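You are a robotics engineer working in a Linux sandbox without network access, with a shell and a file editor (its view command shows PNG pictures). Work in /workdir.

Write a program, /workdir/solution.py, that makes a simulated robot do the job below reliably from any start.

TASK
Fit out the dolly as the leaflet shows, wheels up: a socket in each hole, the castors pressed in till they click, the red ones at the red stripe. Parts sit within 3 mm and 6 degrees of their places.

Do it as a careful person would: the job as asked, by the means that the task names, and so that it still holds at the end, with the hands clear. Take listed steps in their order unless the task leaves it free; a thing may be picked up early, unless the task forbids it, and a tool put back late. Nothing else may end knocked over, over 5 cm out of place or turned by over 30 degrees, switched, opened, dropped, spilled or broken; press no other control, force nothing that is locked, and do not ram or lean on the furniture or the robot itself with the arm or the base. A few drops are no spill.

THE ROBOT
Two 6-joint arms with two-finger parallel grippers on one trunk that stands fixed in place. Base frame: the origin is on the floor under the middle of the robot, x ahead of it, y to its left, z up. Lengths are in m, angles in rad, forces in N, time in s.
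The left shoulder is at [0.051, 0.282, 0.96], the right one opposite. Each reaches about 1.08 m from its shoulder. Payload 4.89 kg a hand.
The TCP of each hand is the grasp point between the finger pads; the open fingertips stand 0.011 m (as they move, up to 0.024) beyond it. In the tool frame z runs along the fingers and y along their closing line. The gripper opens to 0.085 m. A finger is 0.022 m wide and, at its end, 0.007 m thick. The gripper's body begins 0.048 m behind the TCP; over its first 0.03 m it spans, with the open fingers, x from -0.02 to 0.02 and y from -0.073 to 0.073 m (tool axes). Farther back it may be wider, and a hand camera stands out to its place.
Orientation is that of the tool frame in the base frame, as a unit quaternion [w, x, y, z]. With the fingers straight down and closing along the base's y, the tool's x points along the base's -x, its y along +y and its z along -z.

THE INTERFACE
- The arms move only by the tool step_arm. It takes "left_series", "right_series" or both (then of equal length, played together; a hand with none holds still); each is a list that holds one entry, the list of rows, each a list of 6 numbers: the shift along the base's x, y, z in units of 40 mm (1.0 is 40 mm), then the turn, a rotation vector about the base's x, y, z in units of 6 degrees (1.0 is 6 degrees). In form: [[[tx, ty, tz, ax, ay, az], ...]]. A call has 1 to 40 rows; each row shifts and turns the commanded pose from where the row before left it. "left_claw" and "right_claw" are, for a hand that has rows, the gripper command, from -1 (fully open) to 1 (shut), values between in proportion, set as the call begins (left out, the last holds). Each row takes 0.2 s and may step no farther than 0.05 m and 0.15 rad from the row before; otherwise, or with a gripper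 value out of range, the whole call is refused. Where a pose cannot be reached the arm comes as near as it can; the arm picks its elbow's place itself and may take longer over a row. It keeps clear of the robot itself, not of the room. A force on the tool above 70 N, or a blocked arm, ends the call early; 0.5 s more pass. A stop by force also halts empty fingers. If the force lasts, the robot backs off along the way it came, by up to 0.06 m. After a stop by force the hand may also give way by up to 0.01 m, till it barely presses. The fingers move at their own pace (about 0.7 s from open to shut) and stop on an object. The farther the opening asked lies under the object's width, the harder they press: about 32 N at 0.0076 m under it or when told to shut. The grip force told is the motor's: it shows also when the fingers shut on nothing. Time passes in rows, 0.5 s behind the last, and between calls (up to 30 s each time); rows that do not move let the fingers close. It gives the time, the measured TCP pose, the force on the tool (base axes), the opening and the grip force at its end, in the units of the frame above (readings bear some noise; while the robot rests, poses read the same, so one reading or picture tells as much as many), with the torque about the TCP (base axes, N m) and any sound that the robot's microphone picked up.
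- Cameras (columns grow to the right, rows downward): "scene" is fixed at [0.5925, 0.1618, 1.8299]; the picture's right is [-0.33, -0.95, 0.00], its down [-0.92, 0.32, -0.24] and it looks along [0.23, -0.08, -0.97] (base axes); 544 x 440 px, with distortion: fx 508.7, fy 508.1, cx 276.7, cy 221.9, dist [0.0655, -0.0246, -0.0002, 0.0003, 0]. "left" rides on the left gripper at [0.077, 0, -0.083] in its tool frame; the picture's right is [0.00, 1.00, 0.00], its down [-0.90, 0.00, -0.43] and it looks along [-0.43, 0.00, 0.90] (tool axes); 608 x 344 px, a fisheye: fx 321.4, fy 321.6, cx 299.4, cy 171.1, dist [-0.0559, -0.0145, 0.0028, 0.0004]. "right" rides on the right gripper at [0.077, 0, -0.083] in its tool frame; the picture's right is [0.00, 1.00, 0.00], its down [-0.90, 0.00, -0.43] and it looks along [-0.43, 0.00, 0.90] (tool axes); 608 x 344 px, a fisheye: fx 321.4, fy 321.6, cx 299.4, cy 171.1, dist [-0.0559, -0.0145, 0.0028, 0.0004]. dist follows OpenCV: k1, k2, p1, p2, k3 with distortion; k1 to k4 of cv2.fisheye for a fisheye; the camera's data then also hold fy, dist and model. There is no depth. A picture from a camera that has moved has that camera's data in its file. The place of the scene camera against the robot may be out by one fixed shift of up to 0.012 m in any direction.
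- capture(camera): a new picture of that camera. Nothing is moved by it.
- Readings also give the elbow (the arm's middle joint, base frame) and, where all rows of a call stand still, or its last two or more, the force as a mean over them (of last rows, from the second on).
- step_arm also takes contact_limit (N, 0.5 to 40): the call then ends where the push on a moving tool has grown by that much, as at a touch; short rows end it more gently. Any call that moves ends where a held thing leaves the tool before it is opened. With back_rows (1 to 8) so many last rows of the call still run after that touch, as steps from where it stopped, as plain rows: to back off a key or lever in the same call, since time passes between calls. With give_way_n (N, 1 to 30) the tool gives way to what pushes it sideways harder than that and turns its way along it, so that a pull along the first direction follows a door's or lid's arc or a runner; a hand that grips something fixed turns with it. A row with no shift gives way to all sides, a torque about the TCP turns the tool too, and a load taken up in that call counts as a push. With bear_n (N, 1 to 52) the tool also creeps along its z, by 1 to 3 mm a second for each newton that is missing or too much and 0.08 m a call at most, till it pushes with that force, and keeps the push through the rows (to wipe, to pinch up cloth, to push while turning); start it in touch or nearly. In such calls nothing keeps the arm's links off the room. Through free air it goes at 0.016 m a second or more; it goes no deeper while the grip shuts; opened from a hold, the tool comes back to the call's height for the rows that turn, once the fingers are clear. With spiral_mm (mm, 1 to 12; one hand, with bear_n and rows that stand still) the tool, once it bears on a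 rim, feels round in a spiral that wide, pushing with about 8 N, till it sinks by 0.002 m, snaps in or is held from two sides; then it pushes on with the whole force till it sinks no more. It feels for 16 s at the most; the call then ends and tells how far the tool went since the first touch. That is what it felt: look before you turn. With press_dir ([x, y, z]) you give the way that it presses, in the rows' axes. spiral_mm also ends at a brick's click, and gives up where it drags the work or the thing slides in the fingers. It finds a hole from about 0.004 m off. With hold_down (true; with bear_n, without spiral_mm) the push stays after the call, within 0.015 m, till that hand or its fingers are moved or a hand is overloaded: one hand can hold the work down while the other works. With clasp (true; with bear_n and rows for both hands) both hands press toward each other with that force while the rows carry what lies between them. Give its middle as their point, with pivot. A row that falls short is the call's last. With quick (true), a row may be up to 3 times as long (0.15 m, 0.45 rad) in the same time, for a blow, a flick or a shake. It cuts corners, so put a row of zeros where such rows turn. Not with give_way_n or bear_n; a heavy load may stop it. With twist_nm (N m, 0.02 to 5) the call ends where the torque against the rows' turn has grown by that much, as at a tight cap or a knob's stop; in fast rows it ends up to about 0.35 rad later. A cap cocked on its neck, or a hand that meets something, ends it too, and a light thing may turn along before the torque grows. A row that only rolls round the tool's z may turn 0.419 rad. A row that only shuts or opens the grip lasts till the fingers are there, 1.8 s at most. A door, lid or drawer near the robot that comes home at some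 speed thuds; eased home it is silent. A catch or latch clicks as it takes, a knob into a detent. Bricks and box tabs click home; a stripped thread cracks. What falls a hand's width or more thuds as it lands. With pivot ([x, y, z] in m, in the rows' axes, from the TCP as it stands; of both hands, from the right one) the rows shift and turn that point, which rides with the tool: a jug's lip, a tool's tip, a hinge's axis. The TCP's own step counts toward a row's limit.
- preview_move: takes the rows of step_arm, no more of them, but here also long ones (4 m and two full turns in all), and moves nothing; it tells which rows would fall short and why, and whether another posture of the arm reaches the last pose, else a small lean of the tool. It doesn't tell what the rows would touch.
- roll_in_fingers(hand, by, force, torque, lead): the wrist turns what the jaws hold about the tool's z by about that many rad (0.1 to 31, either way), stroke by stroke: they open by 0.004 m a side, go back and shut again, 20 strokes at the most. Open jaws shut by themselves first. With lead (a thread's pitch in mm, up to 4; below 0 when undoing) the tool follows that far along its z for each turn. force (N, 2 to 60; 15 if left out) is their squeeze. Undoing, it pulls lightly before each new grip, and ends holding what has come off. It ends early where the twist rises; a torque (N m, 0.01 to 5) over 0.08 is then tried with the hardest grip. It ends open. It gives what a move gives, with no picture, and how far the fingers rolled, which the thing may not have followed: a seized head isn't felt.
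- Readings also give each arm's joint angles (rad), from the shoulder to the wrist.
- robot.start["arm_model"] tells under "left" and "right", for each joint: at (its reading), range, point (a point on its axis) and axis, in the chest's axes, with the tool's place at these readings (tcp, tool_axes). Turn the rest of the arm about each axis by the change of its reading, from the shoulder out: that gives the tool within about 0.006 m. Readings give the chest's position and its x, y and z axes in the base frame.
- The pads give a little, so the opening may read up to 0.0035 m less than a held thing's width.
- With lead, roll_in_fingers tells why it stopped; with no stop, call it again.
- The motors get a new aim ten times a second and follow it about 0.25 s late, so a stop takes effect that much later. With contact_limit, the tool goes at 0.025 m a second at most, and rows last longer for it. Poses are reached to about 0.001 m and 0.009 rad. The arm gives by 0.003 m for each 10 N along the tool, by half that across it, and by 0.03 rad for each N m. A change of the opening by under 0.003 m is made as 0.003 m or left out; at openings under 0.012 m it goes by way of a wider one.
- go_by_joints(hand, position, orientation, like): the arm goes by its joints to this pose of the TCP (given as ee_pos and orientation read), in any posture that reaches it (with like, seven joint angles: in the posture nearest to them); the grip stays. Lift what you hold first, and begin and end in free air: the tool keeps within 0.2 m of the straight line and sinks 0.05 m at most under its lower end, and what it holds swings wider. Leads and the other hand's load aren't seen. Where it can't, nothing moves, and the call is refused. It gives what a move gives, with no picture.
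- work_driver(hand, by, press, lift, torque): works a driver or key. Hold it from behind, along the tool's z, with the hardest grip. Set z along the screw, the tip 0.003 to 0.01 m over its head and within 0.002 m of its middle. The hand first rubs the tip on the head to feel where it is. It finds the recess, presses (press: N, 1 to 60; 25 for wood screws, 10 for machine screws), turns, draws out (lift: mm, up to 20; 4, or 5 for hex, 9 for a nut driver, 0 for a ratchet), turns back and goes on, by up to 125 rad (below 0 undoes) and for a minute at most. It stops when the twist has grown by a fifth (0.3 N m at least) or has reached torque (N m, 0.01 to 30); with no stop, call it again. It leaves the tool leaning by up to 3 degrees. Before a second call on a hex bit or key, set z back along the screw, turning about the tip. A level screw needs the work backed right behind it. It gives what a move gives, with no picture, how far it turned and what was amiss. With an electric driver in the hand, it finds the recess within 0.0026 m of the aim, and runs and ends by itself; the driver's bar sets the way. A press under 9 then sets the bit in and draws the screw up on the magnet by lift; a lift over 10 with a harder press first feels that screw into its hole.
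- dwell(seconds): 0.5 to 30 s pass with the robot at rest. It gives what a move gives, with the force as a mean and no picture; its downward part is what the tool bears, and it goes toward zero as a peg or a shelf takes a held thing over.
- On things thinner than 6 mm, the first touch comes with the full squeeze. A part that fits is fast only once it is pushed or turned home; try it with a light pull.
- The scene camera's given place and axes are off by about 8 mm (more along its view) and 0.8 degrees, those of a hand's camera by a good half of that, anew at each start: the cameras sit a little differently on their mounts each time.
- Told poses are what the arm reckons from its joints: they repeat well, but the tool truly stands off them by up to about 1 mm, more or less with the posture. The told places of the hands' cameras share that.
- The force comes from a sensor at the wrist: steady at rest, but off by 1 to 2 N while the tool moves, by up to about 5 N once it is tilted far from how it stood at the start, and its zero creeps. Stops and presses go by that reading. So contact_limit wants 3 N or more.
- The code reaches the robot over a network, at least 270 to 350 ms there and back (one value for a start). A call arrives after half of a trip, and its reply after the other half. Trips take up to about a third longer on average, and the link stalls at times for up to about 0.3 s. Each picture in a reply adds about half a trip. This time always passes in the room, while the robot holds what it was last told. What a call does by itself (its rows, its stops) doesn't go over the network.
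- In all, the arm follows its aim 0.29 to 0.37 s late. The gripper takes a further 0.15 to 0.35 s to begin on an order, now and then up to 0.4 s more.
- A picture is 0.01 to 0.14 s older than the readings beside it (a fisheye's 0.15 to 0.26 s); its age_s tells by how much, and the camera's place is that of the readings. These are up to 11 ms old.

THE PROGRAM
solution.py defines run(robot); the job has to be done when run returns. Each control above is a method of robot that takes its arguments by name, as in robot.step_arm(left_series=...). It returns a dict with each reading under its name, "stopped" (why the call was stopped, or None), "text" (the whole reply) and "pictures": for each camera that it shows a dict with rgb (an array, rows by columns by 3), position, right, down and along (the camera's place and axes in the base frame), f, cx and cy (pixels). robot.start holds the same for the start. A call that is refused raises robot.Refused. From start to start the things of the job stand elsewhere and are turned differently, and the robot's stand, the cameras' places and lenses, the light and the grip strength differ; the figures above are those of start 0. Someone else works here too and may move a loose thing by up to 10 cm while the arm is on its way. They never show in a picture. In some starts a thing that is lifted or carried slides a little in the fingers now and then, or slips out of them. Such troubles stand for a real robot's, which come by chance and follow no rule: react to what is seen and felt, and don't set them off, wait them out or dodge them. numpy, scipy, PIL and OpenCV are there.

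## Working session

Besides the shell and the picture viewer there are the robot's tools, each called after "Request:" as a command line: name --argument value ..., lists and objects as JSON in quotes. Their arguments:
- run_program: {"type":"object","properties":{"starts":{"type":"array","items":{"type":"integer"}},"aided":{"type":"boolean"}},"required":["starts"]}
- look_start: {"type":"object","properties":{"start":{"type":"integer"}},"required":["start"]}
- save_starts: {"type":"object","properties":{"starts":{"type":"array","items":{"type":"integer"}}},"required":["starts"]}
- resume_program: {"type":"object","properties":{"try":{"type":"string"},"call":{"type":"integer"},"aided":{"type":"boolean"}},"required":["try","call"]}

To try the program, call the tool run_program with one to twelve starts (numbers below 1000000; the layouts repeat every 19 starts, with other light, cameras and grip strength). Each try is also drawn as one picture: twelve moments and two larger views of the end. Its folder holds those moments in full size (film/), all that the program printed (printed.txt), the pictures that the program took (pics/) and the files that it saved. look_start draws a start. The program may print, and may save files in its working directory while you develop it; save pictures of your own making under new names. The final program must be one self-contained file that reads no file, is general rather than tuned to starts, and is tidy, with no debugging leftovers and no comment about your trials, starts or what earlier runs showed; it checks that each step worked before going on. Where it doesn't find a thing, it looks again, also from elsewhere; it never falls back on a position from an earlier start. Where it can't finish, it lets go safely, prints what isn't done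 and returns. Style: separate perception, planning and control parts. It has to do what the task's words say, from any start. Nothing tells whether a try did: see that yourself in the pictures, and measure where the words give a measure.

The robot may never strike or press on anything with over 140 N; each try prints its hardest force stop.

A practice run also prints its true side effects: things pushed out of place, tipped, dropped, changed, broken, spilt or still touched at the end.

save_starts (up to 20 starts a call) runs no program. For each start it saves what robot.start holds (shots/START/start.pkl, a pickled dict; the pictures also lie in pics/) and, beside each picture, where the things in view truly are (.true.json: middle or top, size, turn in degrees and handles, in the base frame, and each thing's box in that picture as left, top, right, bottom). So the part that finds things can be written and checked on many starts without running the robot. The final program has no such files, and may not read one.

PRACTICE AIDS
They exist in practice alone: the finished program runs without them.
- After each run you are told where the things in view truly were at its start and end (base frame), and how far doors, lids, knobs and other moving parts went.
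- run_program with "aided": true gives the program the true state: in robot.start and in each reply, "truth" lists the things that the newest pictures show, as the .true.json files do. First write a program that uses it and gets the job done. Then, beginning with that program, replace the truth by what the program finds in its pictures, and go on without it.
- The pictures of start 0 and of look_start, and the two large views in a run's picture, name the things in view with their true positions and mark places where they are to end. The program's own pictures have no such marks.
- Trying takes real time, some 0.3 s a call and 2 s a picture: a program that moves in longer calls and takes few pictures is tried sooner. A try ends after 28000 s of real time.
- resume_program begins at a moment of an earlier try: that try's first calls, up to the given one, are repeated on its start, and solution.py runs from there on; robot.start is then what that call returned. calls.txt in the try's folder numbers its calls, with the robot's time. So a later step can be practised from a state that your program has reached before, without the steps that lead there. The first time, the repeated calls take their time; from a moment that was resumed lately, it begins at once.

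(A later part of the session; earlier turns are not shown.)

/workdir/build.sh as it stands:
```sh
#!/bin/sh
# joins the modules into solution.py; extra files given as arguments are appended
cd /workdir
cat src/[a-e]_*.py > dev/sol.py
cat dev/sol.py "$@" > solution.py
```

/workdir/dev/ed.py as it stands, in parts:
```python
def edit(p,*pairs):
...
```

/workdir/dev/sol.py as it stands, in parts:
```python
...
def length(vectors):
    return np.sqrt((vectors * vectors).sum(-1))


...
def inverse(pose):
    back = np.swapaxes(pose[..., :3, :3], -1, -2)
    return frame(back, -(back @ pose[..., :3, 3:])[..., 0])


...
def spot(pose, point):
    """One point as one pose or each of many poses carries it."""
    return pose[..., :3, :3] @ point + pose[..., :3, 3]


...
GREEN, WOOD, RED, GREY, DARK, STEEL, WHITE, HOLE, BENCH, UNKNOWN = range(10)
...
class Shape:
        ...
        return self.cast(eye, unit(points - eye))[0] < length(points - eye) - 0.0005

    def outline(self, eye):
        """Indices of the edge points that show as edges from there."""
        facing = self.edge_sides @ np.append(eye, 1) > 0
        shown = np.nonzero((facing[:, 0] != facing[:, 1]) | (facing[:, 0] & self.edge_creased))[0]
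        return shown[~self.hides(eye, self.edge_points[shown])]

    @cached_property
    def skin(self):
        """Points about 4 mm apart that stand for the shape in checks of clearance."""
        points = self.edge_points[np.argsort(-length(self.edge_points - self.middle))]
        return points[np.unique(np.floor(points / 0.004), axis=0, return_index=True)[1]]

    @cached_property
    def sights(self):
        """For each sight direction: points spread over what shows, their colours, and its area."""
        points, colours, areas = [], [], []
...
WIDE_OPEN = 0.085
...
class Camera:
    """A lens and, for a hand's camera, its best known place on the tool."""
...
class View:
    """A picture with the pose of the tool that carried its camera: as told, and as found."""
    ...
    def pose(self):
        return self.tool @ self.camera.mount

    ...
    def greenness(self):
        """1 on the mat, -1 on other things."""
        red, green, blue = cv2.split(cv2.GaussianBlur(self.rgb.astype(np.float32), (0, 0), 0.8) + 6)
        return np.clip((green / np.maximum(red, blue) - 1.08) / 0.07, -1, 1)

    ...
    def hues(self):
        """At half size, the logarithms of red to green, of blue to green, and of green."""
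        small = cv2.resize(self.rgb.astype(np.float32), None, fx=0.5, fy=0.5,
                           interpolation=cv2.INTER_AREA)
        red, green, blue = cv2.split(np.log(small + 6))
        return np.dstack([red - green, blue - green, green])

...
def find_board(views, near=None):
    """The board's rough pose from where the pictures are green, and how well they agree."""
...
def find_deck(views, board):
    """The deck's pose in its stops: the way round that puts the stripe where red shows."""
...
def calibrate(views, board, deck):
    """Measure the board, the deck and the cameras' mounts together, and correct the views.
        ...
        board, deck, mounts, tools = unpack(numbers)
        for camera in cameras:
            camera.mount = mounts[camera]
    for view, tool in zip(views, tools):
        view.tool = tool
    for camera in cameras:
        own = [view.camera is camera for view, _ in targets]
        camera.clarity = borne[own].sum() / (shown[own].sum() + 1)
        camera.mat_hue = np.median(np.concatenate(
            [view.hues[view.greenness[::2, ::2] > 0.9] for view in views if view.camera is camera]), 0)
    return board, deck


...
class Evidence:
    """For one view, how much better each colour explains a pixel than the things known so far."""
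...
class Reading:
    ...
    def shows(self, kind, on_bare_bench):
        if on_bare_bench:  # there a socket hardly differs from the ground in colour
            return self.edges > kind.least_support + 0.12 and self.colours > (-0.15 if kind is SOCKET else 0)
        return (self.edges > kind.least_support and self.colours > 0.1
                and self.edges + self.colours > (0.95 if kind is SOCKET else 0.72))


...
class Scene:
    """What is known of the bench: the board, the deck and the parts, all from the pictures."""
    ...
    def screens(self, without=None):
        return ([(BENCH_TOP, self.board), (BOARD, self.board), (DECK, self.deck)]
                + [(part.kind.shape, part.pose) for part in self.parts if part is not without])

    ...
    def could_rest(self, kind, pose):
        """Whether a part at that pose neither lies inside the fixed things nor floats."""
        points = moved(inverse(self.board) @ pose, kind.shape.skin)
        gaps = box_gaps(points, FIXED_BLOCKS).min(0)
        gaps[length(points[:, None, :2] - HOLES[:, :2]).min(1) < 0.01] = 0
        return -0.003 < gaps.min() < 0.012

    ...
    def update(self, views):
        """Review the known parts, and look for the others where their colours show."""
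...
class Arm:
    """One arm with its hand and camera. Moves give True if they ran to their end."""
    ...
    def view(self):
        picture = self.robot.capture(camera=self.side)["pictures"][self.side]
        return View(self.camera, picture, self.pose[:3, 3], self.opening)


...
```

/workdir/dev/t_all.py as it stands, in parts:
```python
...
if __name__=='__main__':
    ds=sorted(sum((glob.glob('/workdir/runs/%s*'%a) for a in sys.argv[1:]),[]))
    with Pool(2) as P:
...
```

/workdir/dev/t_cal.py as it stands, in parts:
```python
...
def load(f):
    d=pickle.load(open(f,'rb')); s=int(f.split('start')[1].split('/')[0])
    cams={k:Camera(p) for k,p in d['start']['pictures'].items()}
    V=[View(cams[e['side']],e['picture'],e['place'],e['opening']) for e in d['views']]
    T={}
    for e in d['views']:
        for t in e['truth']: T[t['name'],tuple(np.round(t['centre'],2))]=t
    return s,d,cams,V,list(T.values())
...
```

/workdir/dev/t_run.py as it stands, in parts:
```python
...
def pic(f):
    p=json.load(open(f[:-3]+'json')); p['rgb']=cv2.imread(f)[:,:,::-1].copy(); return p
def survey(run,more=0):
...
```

View /workdir/runs/025_start229/film.png

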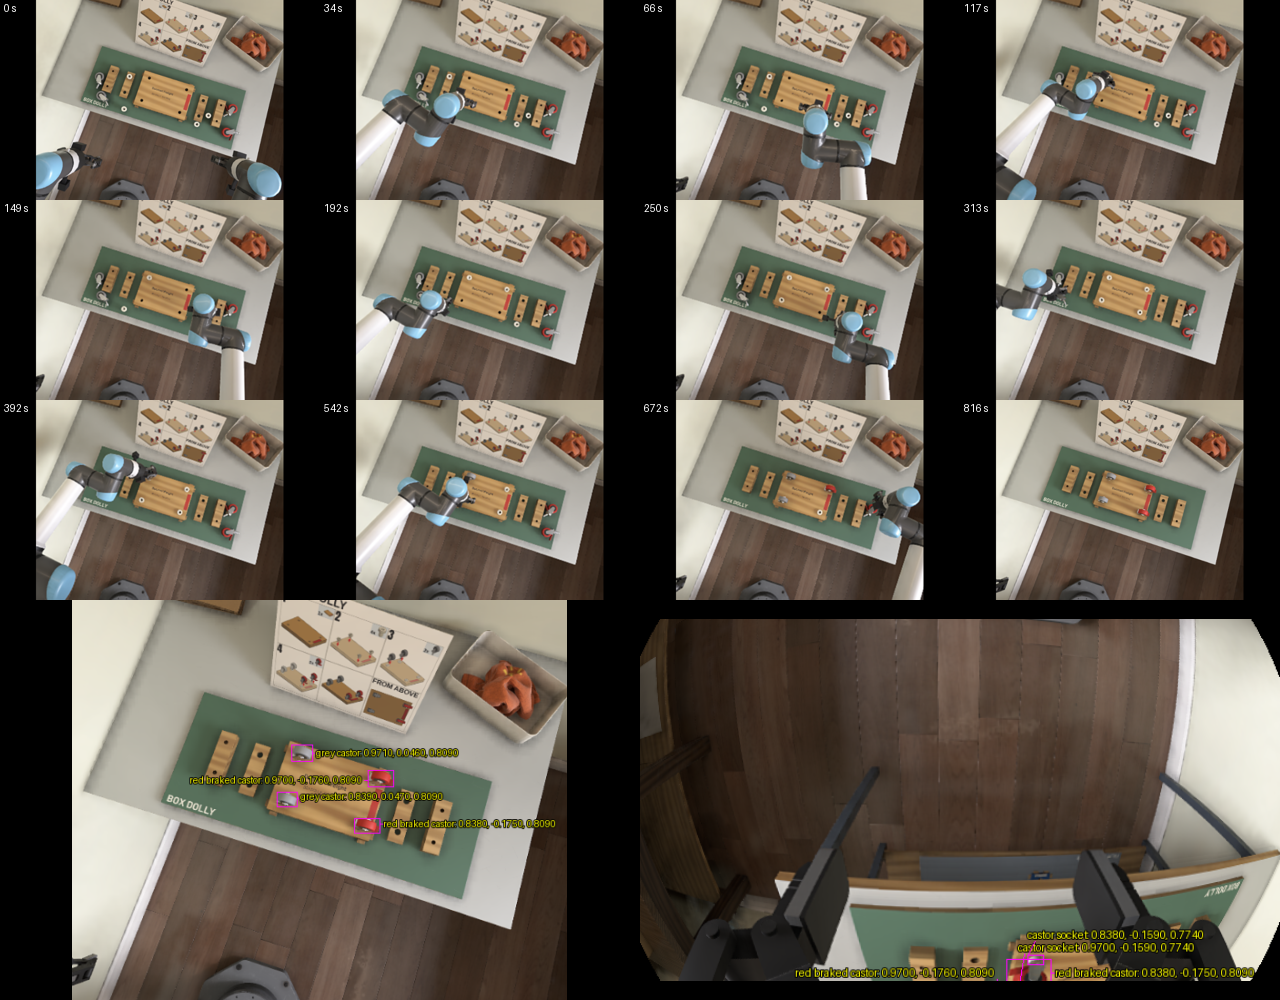

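```bash
cd /workdir && grep -l "lowered False\|calls 40\|calls 7 " runs/02[045]_*/log.txt; grep -B3 -A3 "thud" runs/02[045]_*/log.txt | cut -c1-200; grep -B12 -A6 "does not show" runs/024_*/log.txt | cut -c1-170
```

```text
runs/020_start201/log.txt
runs/020_start202/log.txt
runs/020_start205/log.txt
runs/020_start210/log.txt-#194 t537 take red castor [379. -90.  16.] right cost 3.5 w50 lean 31
runs/020_start210/log.txt-    still red castor 1.6 0.77
runs/020_start210/log.txt-    held 1.5 0.76
runs/020_start210/log.txt:    #203 r [ 0.8358 -0.3796  0.906 ] F [-0.7, 0.5, 0.5] w 0.0 stopped in row 7 (right hand): the held thing left the tool; the comma ['heard: thud']
runs/020_start210/log.txt-Looking again: the red castor has left the fingers.
runs/020_start210/log.txt-    still red castor 1.0 0.72
runs/020_start210/log.txt-    still socket 1.1 0.85
--
runs/025_start231/log.txt-#226 t655 take red castor [324. 130.  16.] right cost 2.2 w50 lean 30
runs/025_start231/log.txt-    still red castor 1.2 0.76
runs/025_start231/log.txt-    held 1.3 0.63
runs/025_start231/log.txt:    #235 r [ 0.8904 -0.2221  0.9077] F [1.5, -3.8, -0.6] w 0.0164 stopped in row 21 (right hand): the held thing left the tool; the comm ['heard: thud']
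runs/025_start231/log.txt-Looking again: the red castor has left the fingers.
runs/025_start231/log.txt-    still red castor 0.6 0.75
runs/025_start231/log.txt-    still socket 0.5 0.83
runs/024_start217/log.txt-    #167 l [0.7318 0.1767 0.8351] F [-2.9, 1.6, 4.6] w 0.0496 stopped in row 16 (left hand): the force on the tool changed by as muc []
runs/024_start217/log.txt-    lowered True calls 1 left 2.1 [ 0.2 -0.3]
runs/024_start217/log.txt-    leave hole [-108.  -66.   37.] lean 75 F [-2.9  1.6  4.6]
runs/024_start217/log.txt-    still grey castor 2.0 0.71
runs/024_start217/log.txt-#170 t487 take grey castor [-119.  -59.   79.] left cost 0.0 w50 lean 15
runs/024_start217/log.txt-    still grey castor 0.8 0.69
runs/024_start217/log.txt-    held 0.6 0.58
runs/024_start217/log.txt-    #182 l [0.7383 0.1439 0.8345] F [-2.9, 1.5, 20.1] w 0.0496 None ['heard: snap']
runs/024_start217/log.txt-    leave pressed [-108.  -66.   37.] lean 15 F [-0.4  1.4  3.2]
runs/024_start217/log.txt-    still grey castor 0.7 0.73
runs/024_start217/log.txt-#191 t542 take red castor [339.  40.  63.] right cost 0.0 w50 lean 15
runs/024_start217/log.txt-    still red castor 2.7 0.53
runs/024_start217/log.txt:Looking again: it does not show how the red castor is held.
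runs/024_start217/log.txt-    #201 r [0.7888 0.05   0.8483] F [0.7, -0.4, 1.2] w 0.0492 stopped in row 14 (right hand): the force on the tool changed by as mu []
runs/024_start217/log.txt-    still grey castor 0.3 0.71
runs/024_start217/log.txt-    still grey castor 1.1 0.60
runs/024_start217/log.txt-    still socket 0.6 0.75
runs/024_start217/log.txt-    still socket 1.7 0.81
runs/024_start217/log.txt-    red castor [-0.012  0.008  0.048] 0.67 0.48 rests
```

```bash
cd /workdir && cat > dev/hook_drop.py <<'E'

# lets go of parts at random moments of the carry
_follow = Arm.follow
_R, _N = None, [0]
def _follow2(self, path, **kw):
    global _R
    _R = _R or np.random.default_rng(int(self.camera.focal[0] * 1e4))
    if self.load is not None and self.holds and kw.get('stride') == 0.025 and _N[0] < 4 and _R.random() < 0.35 and len(path) > 20:
        k = int(_R.integers(5, len(path) - 3)); _N[0] += 1
        _follow(self, path[:k], **kw)
        print('DROP', self.load.kind.name, np.round(spot(inverse(JOB.scene.board), self.pose[:3, 3]) * 1000))
        kw['opening'] = min(self.opening + 0.02, WIDE_OPEN)
        _follow(self, path[k:k + 3], **kw)
        self.opening = 0.0
        return False
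    return _follow(self, path, **kw)
Arm.follow = _follow2
E
./build.sh dev/hook.py dev/hook_drop.py
```

```text
(no output)
```

Request:
run_program --starts '[140,141,142,143,144,145,146,147,148,149,150,151]' --aided true

```text
start 140: the program ran to its end; ended at 1160 s after 394 calls; force stops 0; side effects: none; picture: runs/026_start140/film.png
truly, at the start (base frame, m): castor socket middle [0.845, 0.365, 0.767], turned -90.0 degrees; castor socket middle [0.672, 0.283, 0.767], turned 125.0 degrees; castor socket middle [0.919, -0.067, 0.767], turned 147.0 degrees; castor socket middle [0.736, -0.033, 0.767], turned 158.0 degrees; grey castor middle [0.845, 0.449, 0.801], turned -90.0 degrees; grey castor middle [0.682, 0.442, 0.768], turned -73.0 degrees; red braked castor middle [0.938, -0.162, 0.767], turned -96.0 degrees; red braked castor middle [0.765, -0.233, 0.767], turned 159.0 degrees; dolly deck middle [0.805, 0.15, 0.766], turned -90.0 degrees; green work board middle [0.805, 0.15, 0.761], turned -90.0 degrees
truly, at the end (base frame, m): castor socket middle [0.871, 0.258, 0.774], turned -53.0 degrees; castor socket middle [0.739, 0.258, 0.774], turned 7.0 degrees; castor socket middle [0.74, 0.042, 0.774], turned -159.0 degrees; castor socket middle [0.871, 0.042, 0.774], turned 71.0 degrees; grey castor middle [0.871, 0.247, 0.809], turned -90.0 degrees; grey castor middle [0.739, 0.247, 0.809], turned -90.0 degrees; red braked castor middle [1.009, -0.011, 0.768], turned 32.0 degrees; red braked castor middle [0.871, 0.025, 0.809], turned -91.0 degrees
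Looking again: the socket has left the fingers.
Looking again: the socket has left the fingers.
Looking again: the red castor has left the fingers.
Looking again: the red castor has left the fingers.
Searching the whole bench: a red castor cannot be brought to its place.
Searching the whole bench: a red castor cannot be brought to its place.
Searching the whole bench: a red castor cannot be brought to its place.
Stopping: a red castor cannot be brought to its place.
Not done: red castor 2 of 2.
yaws [(-0.4), (0.3), (-1.4)] moves 12 calls 394 t 1159 real 807

start 141: the program ran to its end; ended at 957 s after 342 calls; force stops 0; side effects: none; picture: runs/026_start141/film.png
truly, at the start (base frame, m): castor socket middle [0.845, 0.265, 0.767], turned -90.0 degrees; castor socket middle [0.709, 0.259, 0.767], turned -92.0 degrees; castor socket middle [0.845, -0.165, 0.767], turned -90.0 degrees; castor socket middle [0.775, -0.213, 0.767], turned -179.0 degrees; grey castor middle [0.845, 0.349, 0.801], turned -90.0 degrees; grey castor middle [0.69, 0.347, 0.768], turned 145.0 degrees; red braked castor middle [0.845, -0.289, 0.794], turned 37.0 degrees; red braked castor middle [0.671, -0.231, 0.767], turned 147.0 degrees; dolly deck middle [0.805, 0.05, 0.766], turned -90.0 degrees; green work board middle [0.805, 0.05, 0.761], turned -90.0 degrees
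truly, at the end (base frame, m): castor socket middle [0.871, 0.158, 0.774], turned 48.0 degrees; castor socket middle [0.739, 0.158, 0.774], turned -80.0 degrees; castor socket middle [0.739, -0.058, 0.774], turned -165.0 degrees; castor socket middle [0.871, -0.058, 0.774], turned -59.0 degrees; grey castor middle [0.871, 0.147, 0.809], turned -90.0 degrees; grey castor middle [0.739, 0.147, 0.809], turned -89.0 degrees; red braked castor middle [0.871, -0.075, 0.809], turned -90.0 degrees; red braked castor middle [0.739, -0.075, 0.809], turned -90.0 degrees
Looking again: the socket has left the fingers.
Looking again: the socket has left the fingers.
Looking again: the grey castor is not where it was.
Looking again: the grey castor has left the fingers.
Looking again: the grey castor has left the fingers.
Looking again: the red castor is not where it was.
yaws [(0.2), (0.3), (0.3), (0.2)] moves 17 calls 342 t 956 real 644

start 142: the program ran to its end; ended at 1431 s after 469 calls; force stops 0; side effects: none; picture: runs/026_start142/film.png
truly, at the start (base frame, m): castor socket middle [0.845, 0.215, 0.767], turned -90.0 degrees; castor socket middle [0.656, 0.165, 0.767], turned 171.0 degrees; castor socket middle [0.908, -0.298, 0.767], turned 101.0 degrees; castor socket middle [0.762, -0.274, 0.767], turned 53.0 degrees; grey castor middle [0.845, 0.299, 0.801], turned -90.0 degrees; grey castor middle [0.755, 0.299, 0.801], turned -90.0 degrees; red braked castor middle [0.897, -0.354, 0.767], turned 58.0 degrees; red braked castor middle [0.766, -0.398, 0.767], turned 16.0 degrees; dolly deck middle [0.805, 0.0, 0.766], turned -90.0 degrees; green work board middle [0.805, 0.0, 0.761], turned -90.0 degrees
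truly, at the end (base frame, m): castor socket middle [0.871, 0.108, 0.774], turned -60.0 degrees; castor socket middle [0.739, 0.108, 0.774], turned -116.0 degrees; castor socket middle [0.871, -0.108, 0.774], turned 104.0 degrees; castor socket middle [0.739, -0.108, 0.774], turned 176.0 degrees; grey castor middle [0.871, 0.097, 0.809], turned -90.0 degrees; grey castor middle [0.739, 0.097, 0.809], turned -89.0 degrees; red braked castor middle [0.871, -0.125, 0.809], turned -90.0 degrees; red braked castor middle [1.053, -0.229, 0.755], turned 6.0 degrees
eft the fingers.
Looking again: the socket has left the fingers.
Looking again: the red castor has left the fingers.
Looking again: the red castor has left the fingers.
Looking again: the red castor is not where it was.
Looking again: the red castor is not where it was.
Looking again: the red castor has left the fingers.
Looking again: the red castor has left the fingers.
Looking again: the red castor has left the fingers.
Searching the whole bench: a red castor cannot be brought to its place.
Searching the whole bench: a red castor is not to be seen.
Searching the whole bench: a red castor is not to be seen.
Stopping: a red castor cannot be brought to its place.
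Not done: red castor 2 of 2.
yaws [(0.5), (0.5), (-0.3)] moves 17 calls 469 t 1431 real 987

start 143: the program ran to its end; ended at 1606 s after 502 calls; force stops 0; side effects: dolly castor on the floor; picture: runs/026_start143/film.png
truly, at the start (base frame, m): castor socket middle [0.945, 0.315, 0.767], turned -90.0 degrees; castor socket middle [0.766, 0.254, 0.767], turned 70.0 degrees; castor socket middle [0.855, -0.085, 0.767], turned -28.0 degrees; castor socket middle [0.821, -0.148, 0.767], turned -90.0 degrees; grey castor middle [0.945, 0.399, 0.801], turned -90.0 degrees; grey castor middle [0.774, 0.384, 0.768], turned 75.0 degrees; red braked castor middle [0.949, -0.275, 0.767], turned -135.0 degrees; red braked castor middle [0.762, -0.268, 0.767], turned 7.0 degrees; dolly deck middle [0.905, 0.1, 0.766], turned -90.0 degrees
truly, at the end (base frame, m): castor socket middle [0.971, 0.208, 0.774], turned -106.0 degrees; castor socket middle [0.839, 0.208, 0.774], turned -16.0 degrees; castor socket middle [0.971, -0.008, 0.774], turned -88.0 degrees; castor socket middle [0.839, -0.008, 0.774], turned -171.0 degrees; grey castor middle [0.971, 0.197, 0.809], turned -90.0 degrees; grey castor middle [0.839, 0.197, 0.809], turned -90.0 degrees; red braked castor middle [0.971, -0.025, 0.809], turned -89.0 degrees; red braked castor middle [0.088, -0.537, 0.031], turned 36.0 degrees
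Looking again: the socket has left the fingers.
Looking again: the socket has left the fingers.
Looking again: the red castor has left the fingers.
Looking again: the red castor has left the fingers.
Searching the whole bench: a red castor is not to be seen.
Searching the whole bench: a red castor is not to be seen.
Searching the whole bench: a red castor is not to be seen.
Stopping: a red castor is not to be seen.
Not done: red castor 2 of 2.
yaws [(-0.1), (-0.1), (0.3)] moves 13 calls 502 t 1606 real 1017

start 144: the program ran to its end; ended at 1048 s after 359 calls; force stops 0; side effects: none; picture: runs/026_start144/film.png
truly, at the start (base frame, m): castor socket middle [0.829, 0.125, 0.767], turned 71.0 degrees; castor socket middle [0.673, 0.141, 0.767], turned 105.0 degrees; castor socket middle [0.845, -0.299, 0.767], turned -114.0 degrees; castor socket middle [0.757, -0.298, 0.767], turned 104.0 degrees; grey castor middle [0.792, 0.322, 0.768], turned 93.0 degrees; grey castor middle [0.762, 0.216, 0.768], turned 68.0 degrees; red braked castor middle [0.909, -0.381, 0.767], turned -26.0 degrees; red braked castor middle [0.742, -0.365, 0.798], turned 74.0 degrees; dolly deck middle [0.805, -0.05, 0.766], turned -90.0 degrees
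truly, at the end (base frame, m): castor socket middle [0.871, 0.057, 0.774], turned 122.0 degrees; castor socket middle [0.739, 0.058, 0.774], turned 10.0 degrees; castor socket middle [0.871, -0.158, 0.774], turned -69.0 degrees; castor socket middle [0.739, -0.159, 0.774], turned -171.0 degrees; grey castor middle [0.871, 0.046, 0.809], turned -89.0 degrees; grey castor middle [0.739, 0.046, 0.809], turned -91.0 degrees; red braked castor middle [0.739, -0.176, 0.809], turned -90.0 degrees; red braked castor middle [0.871, -0.176, 0.809], turned -89.0 degrees
Looking again: the socket has left the fingers.
Looking again: the socket has left the fingers.
Looking again: the grey castor has left the fingers.
Looking again: the grey castor has left the fingers.
yaws [(0.6), (-1.2), (1.1), (-0.6)] moves 17 calls 359 t 1048 real 663

start 145: the program ran to its end; ended at 1006 s after 351 calls; force stops 0; side effects: none; picture: runs/026_start145/film.png
truly, at the start (base frame, m): castor socket middle [0.845, 0.165, 0.767], turned -90.0 degrees; castor socket middle [0.663, 0.116, 0.767], turned -58.0 degrees; castor socket middle [0.936, -0.281, 0.767], turned -77.0 degrees; castor socket middle [0.738, -0.227, 0.767], turned 142.0 degrees; grey castor middle [0.845, 0.249, 0.801], turned -90.0 degrees; grey castor middle [0.736, 0.2, 0.771], turned -101.0 degrees; red braked castor middle [0.905, -0.353, 0.767], turned 135.0 degrees; red braked castor middle [0.805, -0.431, 0.767], turned 144.0 degrees
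truly, at the end (base frame, m): castor socket middle [0.871, 0.058, 0.774], turned -179.0 degrees; castor socket middle [0.739, 0.058, 0.774], turned 113.0 degrees; castor socket middle [0.739, -0.158, 0.774], turned -43.0 degrees; castor socket middle [0.871, -0.158, 0.774], turned 110.0 degrees; grey castor middle [0.871, 0.047, 0.809], turned -90.0 degrees; grey castor middle [0.739, 0.047, 0.809], turned -91.0 degrees; red braked castor middle [0.871, -0.175, 0.809], turned -91.0 degrees; red braked castor middle [0.739, -0.175, 0.809], turned -89.0 degrees
Looking again: the socket has left the fingers.
Looking again: the socket has left the fingers.
Looking again: the fingers met something on their way round the red castor.
Looking again: the red castor has left the fingers.
Looking again: the red castor has left the fingers.
yaws [(0.1), (-2.2), (-1.2), (0.1)] moves 17 calls 351 t 1006 real 684

start 146: the program ran to its end; ended at 1215 s after 422 calls; force stops 0; side effects: none; picture: runs/026_start146/film.png
truly, at the start (base frame, m): castor socket middle [0.818, 0.233, 0.767], turned -142.0 degrees; castor socket middle [0.699, 0.232, 0.767], turned -54.0 degrees; castor socket middle [0.79, -0.212, 0.767], turned 5.0 degrees; castor socket middle [0.705, -0.215, 0.767], turned -95.0 degrees; grey castor middle [0.845, 0.349, 0.801], turned -90.0 degrees; grey castor middle [0.696, 0.409, 0.768], turned 139.0 degrees; red braked castor middle [0.894, -0.337, 0.767], turned 102.0 degrees; red braked castor middle [0.725, -0.349, 0.767], turned -129.0 degrees; dolly deck middle [0.805, 0.05, 0.766], turned -90.0 degrees
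truly, at the end (base frame, m): castor socket middle [0.871, 0.157, 0.774], turned 15.0 degrees; castor socket middle [0.739, -0.059, 0.774], turned 104.0 degrees; castor socket middle [0.87, -0.059, 0.774], turned 135.0 degrees; castor socket middle [0.739, 0.157, 0.774], turned 147.0 degrees; grey castor middle [0.739, 0.146, 0.809], turned -91.0 degrees; grey castor middle [0.871, 0.146, 0.809], turned -88.0 degrees; red braked castor middle [0.739, -0.076, 0.809], turned -88.0 degrees; red braked castor middle [0.871, -0.076, 0.809], turned -90.0 degrees
Looking again: the socket has left the fingers.
Looking again: it does not show how the socket is held.
Looking again: the socket has left the fingers.
Looking again: the fingers did not shut on the socket as they should.
Looking again: the socket has left the fingers.
Looking again: the grey castor has left the fingers.
Looking again: the grey castor has left the fingers.
yaws [(2.6), (-1.6), (-0.4), (1.6)] moves 21 calls 422 t 1215 real 772

start 147: the program ran to its end; ended at 1031 s after 347 calls; force stops 0; side effects: none; picture: runs/026_start147/film.png
truly, at the start (base frame, m): castor socket middle [0.845, 0.265, 0.767], turned -90.0 degrees; castor socket middle [0.755, 0.265, 0.767], turned -90.0 degrees; castor socket middle [0.842, -0.124, 0.767], turned 179.0 degrees; castor socket middle [0.695, -0.188, 0.767], turned -167.0 degrees; grey castor middle [0.768, 0.305, 0.777], turned -141.0 degrees; grey castor middle [0.722, 0.405, 0.768], turned -90.0 degrees; red braked castor middle [0.929, -0.222, 0.767], turned -63.0 degrees; red braked castor middle [0.732, -0.331, 0.767], turned 141.0 degrees; dolly deck middle [0.805, 0.05, 0.766], turned -90.0 degrees; green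 work board middle [0.805, 0.05, 0.761], turned -90.0 degrees
truly, at the end (base frame, m): castor socket middle [0.87, 0.158, 0.774], turned 2.0 degrees; castor socket middle [0.739, 0.158, 0.774], turned 85.0 degrees; castor socket middle [0.87, -0.058, 0.774], turned 111.0 degrees; castor socket middle [0.738, -0.058, 0.774], turned -78.0 degrees; grey castor middle [0.738, 0.147, 0.809], turned -91.0 degrees; grey castor middle [0.871, 0.147, 0.809], turned -88.0 degrees; red braked castor middle [0.87, -0.075, 0.809], turned -90.0 degrees; red braked castor middle [0.738, -0.075, 0.809], turned -90.0 degrees
Looking again: the socket has left the fingers.
Looking again: the socket has left the fingers.
Looking again: the grey castor has left the fingers.
Looking again: the grey castor has left the fingers.
yaws [(1.6), (-1.2), (-0.4), (0.3)] moves 16 calls 347 t 1030 real 626

start 148: the program ran to its end; ended at 1038 s after 367 calls; force stops 0; side effects: none; picture: runs/026_start148/film.png
truly, at the start (base frame, m): castor socket middle [0.865, 0.179, 0.767], turned 39.0 degrees; castor socket middle [0.717, 0.205, 0.767], turned 20.0 degrees; castor socket middle [0.95, -0.173, 0.767], turned -179.0 degrees; castor socket middle [0.763, -0.185, 0.763], turned -179.0 degrees; grey castor middle [0.895, 0.299, 0.801], turned -90.0 degrees; grey castor middle [0.816, 0.373, 0.768], turned 115.0 degrees; red braked castor middle [0.969, -0.273, 0.767], turned 2.0 degrees; red braked castor middle [0.764, -0.246, 0.778], turned 4.0 degrees
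truly, at the end (base frame, m): castor socket middle [0.921, 0.108, 0.774], turned 90.0 degrees; castor socket middle [0.789, 0.108, 0.774], turned 135.0 degrees; castor socket middle [0.921, -0.108, 0.774], turned 106.0 degrees; castor socket middle [0.789, -0.108, 0.774], turned 46.0 degrees; grey castor middle [0.921, 0.097, 0.809], turned -90.0 degrees; grey castor middle [0.789, 0.097, 0.809], turned -89.0 degrees; red braked castor middle [0.789, -0.125, 0.809], turned -88.0 degrees; red braked castor middle [0.921, -0.125, 0.809], turned -89.0 degrees
Looking again: the socket has left the fingers.
Looking again: the socket has left the fingers.
Looking again: the red castor has left the fingers.
Looking again: the red castor has left the fingers.
Looking again: the red castor has left the fingers.
Looking again: the red castor has left the fingers.
yaws [(-0.3), (0.6), (0.3), (1.3)] moves 18 calls 367 t 1038 real 696

start 149: the program ran to its end; ended at 924 s after 322 calls; force stops 0; side effects: none; picture: runs/026_start149/film.png
truly, at the start (base frame, m): castor socket middle [0.825, 0.231, 0.767], turned 126.0 degrees; castor socket middle [0.675, 0.273, 0.767], turned 67.0 degrees; castor socket middle [0.873, -0.224, 0.767], turned -40.0 degrees; castor socket middle [0.681, -0.213, 0.767], turned -127.0 degrees; grey castor middle [0.845, 0.349, 0.801], turned -90.0 degrees; grey castor middle [0.667, 0.337, 0.768], turned 116.0 degrees; red braked castor middle [0.848, -0.283, 0.794], turned 56.0 degrees; red braked castor middle [0.75, -0.305, 0.767], turned 27.0 degrees; dolly deck middle [0.805, 0.05, 0.766], turned -90.0 degrees
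truly, at the end (base frame, m): castor socket middle [0.871, 0.158, 0.774], turned -164.0 degrees; castor socket middle [0.739, 0.158, 0.774], turned -118.0 degrees; castor socket middle [0.871, -0.058, 0.774], turned -90.0 degrees; castor socket middle [0.739, -0.058, 0.774], turned -5.0 degrees; grey castor middle [0.871, 0.147, 0.809], turned -90.0 degrees; grey castor middle [0.739, 0.147, 0.809], turned -89.0 degrees; red braked castor middle [0.74, -0.075, 0.809], turned -88.0 degrees; red braked castor middle [0.871, -0.075, 0.809], turned -90.0 degrees
Looking again: the socket has left the fingers.
Looking again: the socket has left the fingers.
Looking again: the red castor has left the fingers.
Looking again: the red castor has left the fingers.
yaws [(-0.1), (0.8), (-0.2), (1.5)] moves 15 calls 322 t 924 real 621

start 150: the program ran to its end; ended at 2416 s after 694 calls; force stops 0; side effects: none; picture: runs/026_start150/film.png
truly, at the start (base frame, m): castor socket middle [0.845, 0.365, 0.767], turned -90.0 degrees; castor socket middle [0.745, 0.331, 0.767], turned 33.0 degrees; castor socket middle [0.814, -0.098, 0.767], turned -172.0 degrees; castor socket middle [0.714, -0.078, 0.767], turned 83.0 degrees; grey castor middle [0.845, 0.449, 0.801], turned -90.0 degrees; grey castor middle [0.699, 0.432, 0.768], turned 20.0 degrees; red braked castor middle [0.907, -0.18, 0.767], turned 98.0 degrees; red braked castor middle [0.726, -0.217, 0.767], turned 80.0 degrees
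truly, at the end (base frame, m): castor socket middle [0.871, 0.258, 0.774], turned -103.0 degrees; castor socket middle [0.739, 0.257, 0.774], turned -120.0 degrees; castor socket middle [0.871, 0.041, 0.774], turned -169.0 degrees; castor socket middle [0.739, 0.042, 0.774], turned 175.0 degrees; grey castor middle [0.871, 0.246, 0.809], turned -90.0 degrees; grey castor middle [0.739, 0.246, 0.809], turned -90.0 degrees; red braked castor middle [0.907, -0.18, 0.767], turned 98.0 degrees; red braked castor middle [0.726, -0.217, 0.767], turned 81.0 degrees
Looking again: the socket has left the fingers.
Looking again: the socket has left the fingers.
Looking again: the grey castor has left the fingers.
Looking again: the grey castor has left the fingers.
Looking again: the grey castor has left the fingers.
Searching the whole bench: a red castor is not to be seen.
Searching the whole bench: a red castor is not to be seen.
Searching the whole bench: a red castor is not to be seen.
Stopping: a red castor is not to be seen.
Not done: red castor 1 of 2.
Not done: red castor 2 of 2.
yaws [(0.2), (-1.1)] moves 12 calls 694 t 2416 real 1498

start 151: the program ran to its end; ended at 843 s after 310 calls; force stops 0; side effects: none; picture: runs/026_start151/film.png
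truly, at the start (base frame, m): castor socket middle [0.845, 0.265, 0.767], turned -90.0 degrees; castor socket middle [0.662, 0.25, 0.767], turned 180.0 degrees; castor socket middle [0.897, -0.233, 0.767], turned 70.0 degrees; castor socket middle [0.76, -0.207, 0.767], turned 93.0 degrees; grey castor middle [0.845, 0.349, 0.801], turned -90.0 degrees; grey castor middle [0.696, 0.334, 0.768], turned 165.0 degrees; red braked castor middle [0.764, -0.313, 0.767], turned 144.0 degrees; red braked castor middle [0.677, -0.285, 0.767], turned 128.0 degrees; dolly deck middle [0.805, 0.05, 0.766], turned -90.0 degrees; green work board middle [0.805, 0.05, 0.761], turned -90.0 degrees
truly, at the end (base frame, m): castor socket middle [0.871, 0.158, 0.774], turned -135.0 degrees; castor socket middle [0.739, 0.158, 0.774], turned 14.0 degrees; castor socket middle [0.871, -0.058, 0.774], turned 90.0 degrees; castor socket middle [0.738, -0.058, 0.774], turned 85.0 degrees; grey castor middle [0.871, 0.147, 0.809], turned -90.0 degrees; grey castor middle [0.739, 0.147, 0.809], turned -91.0 degrees; red braked castor middle [0.871, -0.075, 0.809], turned -90.0 degrees; red braked castor middle [0.739, -0.075, 0.809], turned -88.0 degrees
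Looking again: the socket has left the fingers.
Looking again: the socket has left the fingers.
Looking again: the grey castor has left the fingers.
Looking again: the grey castor has left the fingers.
yaws [(0.1), (-1.9), (0.0), (1.6)] moves 14 calls 310 t 842 real 562
```

```bash
cd /workdir && head -32 runs/026_start150/log.txt | cut -c1-120; python3 -c "
import cv2,numpy as np,glob
fs=sorted(glob.glob('runs/026_start150/pics/*.png'))[3:13]
ims=[cv2.imread(f) for f in [fs[0],fs[4],fs[5],fs[6]]]
cv2.imwrite('v/a.png',np.vstack([np.hstack(ims[i:i+2]) for i in (0,2)]))"
```

```text
    red castor [-0.1    0.256  0.048] 0.24 -0.03 
    red castor [-0.108  0.232  0.072] 0.24 -0.05 
    bare red castor [-0.452 -0.136  0.004] 0.13 -0.76 
    grey castor [-0.308  0.04   0.072] 0.53 0.65 rests
    grey castor [-0.26  -0.096  0.016] 0.77 0.73 rests
    socket [-0.18  -0.064  0.024] 0.81 0.70 rests
    socket [-0.212  0.04   0.024] 0.83 0.68 rests
    socket [-0.404 -0.152 -0.   ] 0.55 0.44 
    socket [-0.34  -0.152 -0.   ] 0.67 0.52 
    socket [-0.156  0.248 -0.   ] 0.20 0.40 rests
    socket [-0.18   0.232  0.024] 0.23 0.38 
    socket [-0.044  0.232  0.024] 0.19 0.50 
    socket [-0.58  -0.032  0.072] 0.06 0.72 
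    socket [-0.556 -0.032  0.088] 0.23 0.75 
    socket [-0.06   0.208  0.04 ] 0.22 0.44 
    bare socket [-0.444 -0.152  0.004] 0.49 -0.13 
    bare socket [-0.452 -0.128  0.004] 0.49 -0.13 
    bare socket [-0.444 -0.104  0.004] 0.23 -0.49 
    still grey castor 0.3 0.61
    still grey castor 0.0 0.77
    still socket 0.5 0.81
    still socket 0.7 0.83
    bare red castor [-0.452 -0.136  0.004] 0.13 -0.76 
    socket [-0.404 -0.152 -0.   ] 0.63 0.60 
    socket [-0.34  -0.152 -0.   ] 0.51 0.48 
    socket [-0.156  0.248 -0.   ] 0.40 0.43 
    socket [-0.18   0.232  0.024] 0.22 0.33 rests
    socket [-0.58  -0.032  0.072] 0.10 0.67 
    socket [-0.556 -0.032  0.088] 0.05 0.70 
    socket [-0.564 -0.008  0.088] 0.00 0.76 
    socket [-0.572  0.048  0.088] 0.00 0.73 
    bare socket [-0.444 -0.152  0.004] 0.49 -0.13 
```

View /workdir/v/a.png

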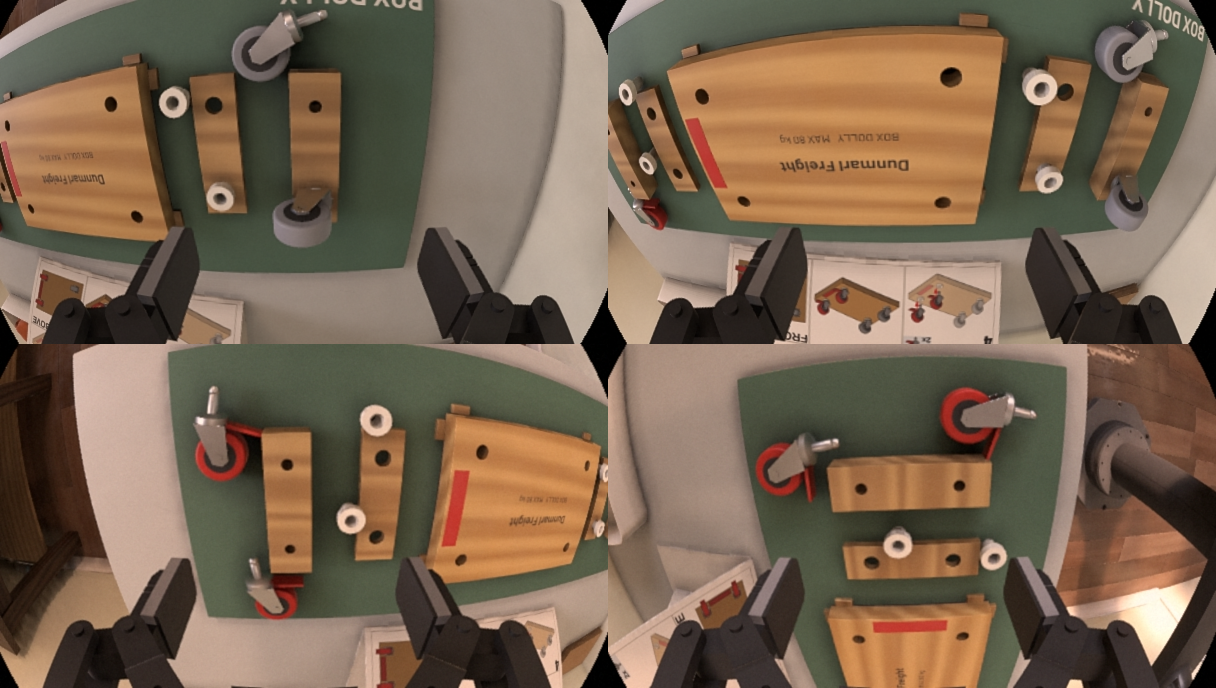

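```bash
cd /workdir/dev && python3 - <<'E'
import pickle,glob,numpy as np,sys
sys.path.insert(0,'.')
rows=[]
for f in sorted(glob.glob('../runs/0[12]*/shots.pkl')):
    try: c=pickle.load(open(f,'rb'))['cams']
    except Exception as e: continue
    for h in c:
        if 'clarity' in c[h]: rows.append((f.split('/')[2],h,*c[h]['mat_hue'],c[h]['clarity']))
A=np.array([r[2:] for r in rows]); print(len(A)); print(np.nanpercentile(A,[0,5,50,95,100],axis=0).round(3))
for r in sorted(rows,key=lambda r:-np.nan_to_num(r[2],nan=9))[:8]: print(r[:2],np.round(r[2:],3))
for r in sorted(rows,key=lambda r:-np.nan_to_num(r[3],nan=9))[:4]: print(r[:2],np.round(r[2:],3))
E
grep -c . ../runs/026_start150/printed.txt; head -5 ../runs/026_start150/printed.txt; ls ../shots | wc -l
```

```text
112
[[-0.258 -0.286  2.125  0.607]
 [-0.225 -0.268  4.396  0.656]
 [-0.175 -0.207  4.692  0.748]
 [-0.14  -0.157  4.89   0.797]
 [-0.137 -0.15   5.109  0.808]]
('020_start200', 'left') [-0.137 -0.27   4.814  0.74 ]
('026_start150', 'left') [-0.138 -0.214  4.446  0.745]
('020_start207', 'right') [-0.139 -0.253  4.783  0.671]
('026_start151', 'left') [-0.139 -0.266  4.771  0.777]
('022_start117', 'right') [-0.14  -0.234  4.812  0.791]
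('023_start117', 'right') [-0.14  -0.234  4.81   0.797]
('024_start220', 'right') [-0.141 -0.209  4.83   0.738]
('020_start201', 'right') [-0.141 -0.212  4.79   0.771]
('020_start210', 'left') [-0.224 -0.15   4.385  0.78 ]
('024_start214', 'right') [-0.21  -0.153  4.347  0.77 ]
('026_start142', 'left') [-0.21  -0.154  4.366  0.658]
('026_start147', 'right') [-0.217 -0.155  4.588  0.748]
12
Looking again: the socket has left the fingers.
Looking again: the socket has left the fingers.
Looking again: the grey castor has left the fingers.
Looking again: the grey castor has left the fingers.
Looking again: the grey castor has left the fingers.
28
```

```bash
cd /workdir/dev && python3 - <<'E'
import pickle,numpy as np
c=pickle.load(open('../runs/026_start150/shots.pkl','rb'))['cams']
for h in c: print(h,c[h]['mat_hue'],c[h]['clarity'])
from t_run import *
S,V,q=survey('026_start150')
for v in V:
    e=Evidence(v,S.screens()); m=e.expected==GREEN
    print(np.median(v.hues[m],0).round(3),(v.greenness[::2,::2]>0.9).sum(), m.sum(), np.median(v.greenness[::2,::2][m]).round(2), np.median(v.hues[e.expected==WOOD],0).round(2), np.median(v.hues[e.expected==BENCH],0).round(2))
E
cd /workdir; sed -n 1,30p dev/t_board.py
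```

```text
left [-0.13815022 -0.21357393  4.445588  ] 0.7454874583611092
right [-0.16168386 -0.16168386  2.1251397 ] 0.6875192185906107
[-0.1  -0.21  4.41] 1736 17056 0.37 [ 0.33 -0.4   4.76] [ 0.1  -0.09  4.94]
[-0.11 -0.21  4.5 ] 784 16134 0.45 [ 0.29 -0.32  4.79] [ 0.1  -0.09  5.02]
[-0.1  -0.21  4.39] 1111 18462 0.39 [ 0.31 -0.37  4.73] [ 0.1  -0.08  4.94]
[-0.11 -0.22  4.37] 1720 15300 0.55 [ 0.32 -0.4   4.57] [ 0.1  -0.09  4.91]
[-0.09 -0.2   4.51] 703 14331 0.15 [ 0.34 -0.46  4.86] [ 0.1  -0.08  5.  ]
[-0.06 -0.23  4.55] 1 16673 -0.29 [ 0.38 -0.48  4.87] [ 0.15 -0.09  5.16]
[-0.05 -0.23  4.44] 0 14030 -0.4 [ 0.37 -0.45  4.79] [ 0.16 -0.1   4.97]
[-0.05 -0.23  4.45] 1 16652 -0.49 [ 0.37 -0.45  4.8 ] [ 0.16 -0.09  5.13]
[-0.04 -0.23  4.51] 0 14214 -0.63 [ 0.36 -0.41  4.8 ] [ 0.15 -0.09  5.14]
[-0.05 -0.23  4.49] 0 14632 -0.48 [ 0.38 -0.5   4.82] [ 0.15 -0.1   5.12]
import sys,time,pickle; sys.path.insert(0,'/workdir/dev')
from sol import *
np.set_printoptions(suppress=True,precision=3)
deck={0:(.855,.1),1:(.905,-.05),2:(.855,.05),3:(.805,0),4:(.805,.05),5:(.805,.1),6:(.805,0),7:(.805,.15),8:(.805,.05),9:(.805,0),10:(.905,.1),11:(.805,-.05),12:(.805,-.05),13:(.805,.05),14:(.805,.05),15:(.855,0),16:(.805,.05),17:(.805,.15),18:(.805,.05)}
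if __name__=='__main__':
  for s in list(range(22))+[34,36,55,1000,54321,999983]:
    st=pickle.load(open(f'shots/{s}/start.pkl','rb')); t=time.time()
    V=[View(Camera(p),p) for p in st['pictures'].values()]
    B,m=find_board(V); print(s,(B[:3,3]-(*deck[s%19],0.752))*1000,np.degrees(np.arctan2(B[1,0],B[0,0])).round(1),m.round(2),round(time.time()-t,1),find_deck(V,B)[1,0].round())
```

```bash
cd /workdir && python3 - <<'E'
import sys
sys.path.insert(0,'dev'); from ed import edit
edit('src/b_perception.py',
 (('''        """1 on the mat, -1 on other things."""''','''    @cached_property
    def grain(self):'''),
'''        """1 on the mat, -1 on other things: whatever the colour cast, the mat is the greenest."""
        red, green, blue = cv2.split(np.log(cv2.GaussianBlur(self.rgb.astype(np.float32), (0, 0), 0.8) + 6))
        lead = np.where(green > np.log(24), green - np.maximum(red, blue), -1)
        return np.clip((lead - max(np.percentile(lead, 96), 0.08) + 0.11) / 0.06, -1, 1).astype(np.float32)

    @property
    def mat_hues(self):
        greenness = self.greenness[1::2, 1::2]
        return self.hues[greenness >= np.percentile(greenness, 88)]

'''),
 ('''        camera.mat_hue = np.median(np.concatenate(
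            [view.hues[view.greenness[::2, ::2] > 0.9] for view in views if view.camera is camera]), 0)
''','''        camera.mat_hue = np.median(np.vstack([view.mat_hues for view in views if view.camera is camera]), 0)
'''))
E
./build.sh dev/hook.py; awk 'length>110' dev/sol.py
cat > dev/t_cast.py <<'E'
# the first survey of saved runs, with artificial colour casts; usage: t_cast.py STRENGTH RUNGLOB...
from t_run import *
from multiprocessing import Pool
import time
A=float(sys.argv[1])
def one(d):
    fs=sorted(glob.glob(d+'/pics/*.png')); R=np.random.default_rng(int(d.split('start')[-1])+int(A*1000))
    gain={k:np.exp(np.array([R.choice([-1,1]),0,R.uniform(-1,1)])*A+R.uniform(-2,1)*A) for k in ('left','right','scene')}
    def P(f):
        p=pic(f); p['rgb']=np.clip(p['rgb']*gain[f.split('_')[-1][:-4]],0,255).astype(np.uint8); return p
    start={f.split('_')[-1][:-4]:P(f) for f in fs[:3]}; cams={k:Camera(p) for k,p in start.items()}
    sides=[f.split('_')[-1][:-4] for f in fs[3:]]; n=sides.index('right'); n+=min(5,next((i for i,s in enumerate(sides[n:]) if s!='right'),5))
    V=[View(cams[s],P(f)) for s,f in zip(sides[:n],fs[3:])]
    T=pickle.load(open(d+'/shots.pkl','rb'))['board']
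    B0,m=find_board([View(Camera(p),p) for p in start.values()]); B1=find_board(V,B0)[0]; B,D=calibrate(V,B1,find_deck(V,B1))
    S=Scene(B,D); log=[]
    rs=Scene.read_spot
    def r2(kind,place,ev):
        r=rs(S,kind,place,ev); log.append('%s%s%.2f/%.2f'%(kind.name[0],'' if r.shows(kind,False) and S.could_rest(kind,r.pose) else '!',r.edges,r.colours)); return r
    S.read_spot=r2; S.update(V)
    e=lambda b:'%d'%(length((b-T)[:3,3])*1000)
    return '%s m%.2f e%s/%s/%s %s n%d min %.2f/%.2f rej %d'%(d.split('start')[-1],m,e(B0),e(B1),e(B),' '.join('(%.2f %.2f %.1f q%.2f)'%(*cams[k].mat_hue,cams[k].clarity) for k in ('left','right')),len(S.parts),
        *np.min([[float(x) for x in l[1:].split('/')] for l in log if '!' not in l] or [[0,0]],0),sum('!' in l for l in log))
if __name__=='__main__':
    ds=sorted(sum((glob.glob('/workdir/runs/%s*'%a) for a in sys.argv[2:]),[]))
    with Pool(2) as P:
        for l in P.imap(one,ds): print(l.replace('0.','.'),flush=True)
E
cd dev && nproc && time python3 t_cast.py 0 026 024
```

```text
2
211 m.53 e12/8/1 (-.19 -.18 4.6 q.74) (-.23 -.15 4.8 q.77) n8 min .56/.54 rej 0
212 m.59 e6/4/1 (-.17 -.18 4.6 q.76) (-.14 -.17 4.7 q.77) n8 min .57/.53 rej 0
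213 m.59 e3/2/1 (-.20 -.19 4.6 q.74) (-.17 -.16 4.8 q.77) n8 min .67/.53 rej 0
214 m.63 e6/4/1 (-.19 -.15 4.7 q.75) (-.22 -.14 4.4 q.77) n8 min .61/.46 rej 0
215 m.59 e13/5/1 (-.16 -.22 4.4 q.68) (-.13 -.22 4.7 q.69) n8 min .66/.53 rej 0
216 m.61 e10/3/1 (-.14 -.28 4.5 q.65) (-.20 -.20 4.7 q.72) n8 min .65/.50 rej 0
217 m.57 e2/2/1 (-.13 -.27 4.7 q.75) (-.14 -.25 4.7 q.67) n8 min .58/.36 rej 0
218 m.50 e13/3/1 (-.16 -.21 4.7 q.75) (-.14 -.21 4.7 q.68) n8 min .59/.43 rej 0
219 m.59 e12/11/1 (-.20 -.19 4.5 q.74) (-.18 -.17 4.7 q.72) n8 min .55/.48 rej 0
220 m.50 e18/2/1 (-.12 -.24 4.7 q.80) (-.12 -.21 4.8 q.74) n8 min .60/.26 rej 0
221 m.60 e10/3/0 (-.16 -.23 4.8 q.69) (-.20 -.17 4.9 q.79) n8 min .53/.54 rej 0
222 m.51 e6/5/1 (-.16 -.21 4.6 q.78) (-.23 -.20 4.5 q.79) n8 min .52/.46 rej 0
140 m.53 e11/5/1 (-.15 -.25 4.4 q.62) (-.14 -.25 4.7 q.73) n8 min .56/.48 rej 0
141 m.59 e11/5/1 (-.22 -.18 4.4 q.67) (-.21 -.19 4.6 q.73) n8 min .55/.34 rej 0
142 m.55 e9/7/1 (-.23 -.13 4.5 q.66) (-.19 -.16 4.7 q.77) n8 min .58/.45 rej 0
143 m.49 e11/3/1 (-.18 -.21 4.5 q.73) (-.16 -.22 4.6 q.77) n8 min .56/.44 rej 0
144 m.52 e15/2/1 (-.17 -.22 4.6 q.70) (-.17 -.23 4.7 q.73) n8 min .60/.28 rej 0
145 m.62 e11/7/1 (-.17 -.21 4.8 q.79) (-.18 -.22 4.8 q.79) n8 min .58/.50 rej 0
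146 m.61 e9/4/1 (-.23 -.19 4.5 q.61) (-.26 -.16 4.6 q.78) n8 min .62/.50 rej 0
147 m.64 e11/4/0 (-.18 -.17 4.5 q.76) (-.22 -.15 4.6 q.75) n8 min .66/.52 rej 0
148 m.60 e7/1/1 (-.14 -.28 4.9 q.79) (-.17 -.27 5.1 q.74) n8 min .59/.43 rej 0
149 m.59 e9/6/1 (-.21 -.20 4.8 q.78) (-.19 -.21 4.6 q.65) n8 min .58/.35 rej 0
150 m.55 e6/3/1 (-.11 -.21 4.4 q.75) (-.07 -.23 4.5 q.72) n8 min .54/.54 rej 0
151 m.57 e10/4/1 (-.13 -.26 4.7 q.78) (-.15 -.22 4.9 q.76) n8 min .60/.55 rej 0
real	4m37.431s
user	9m6.101s
sys	0m1.384s
```

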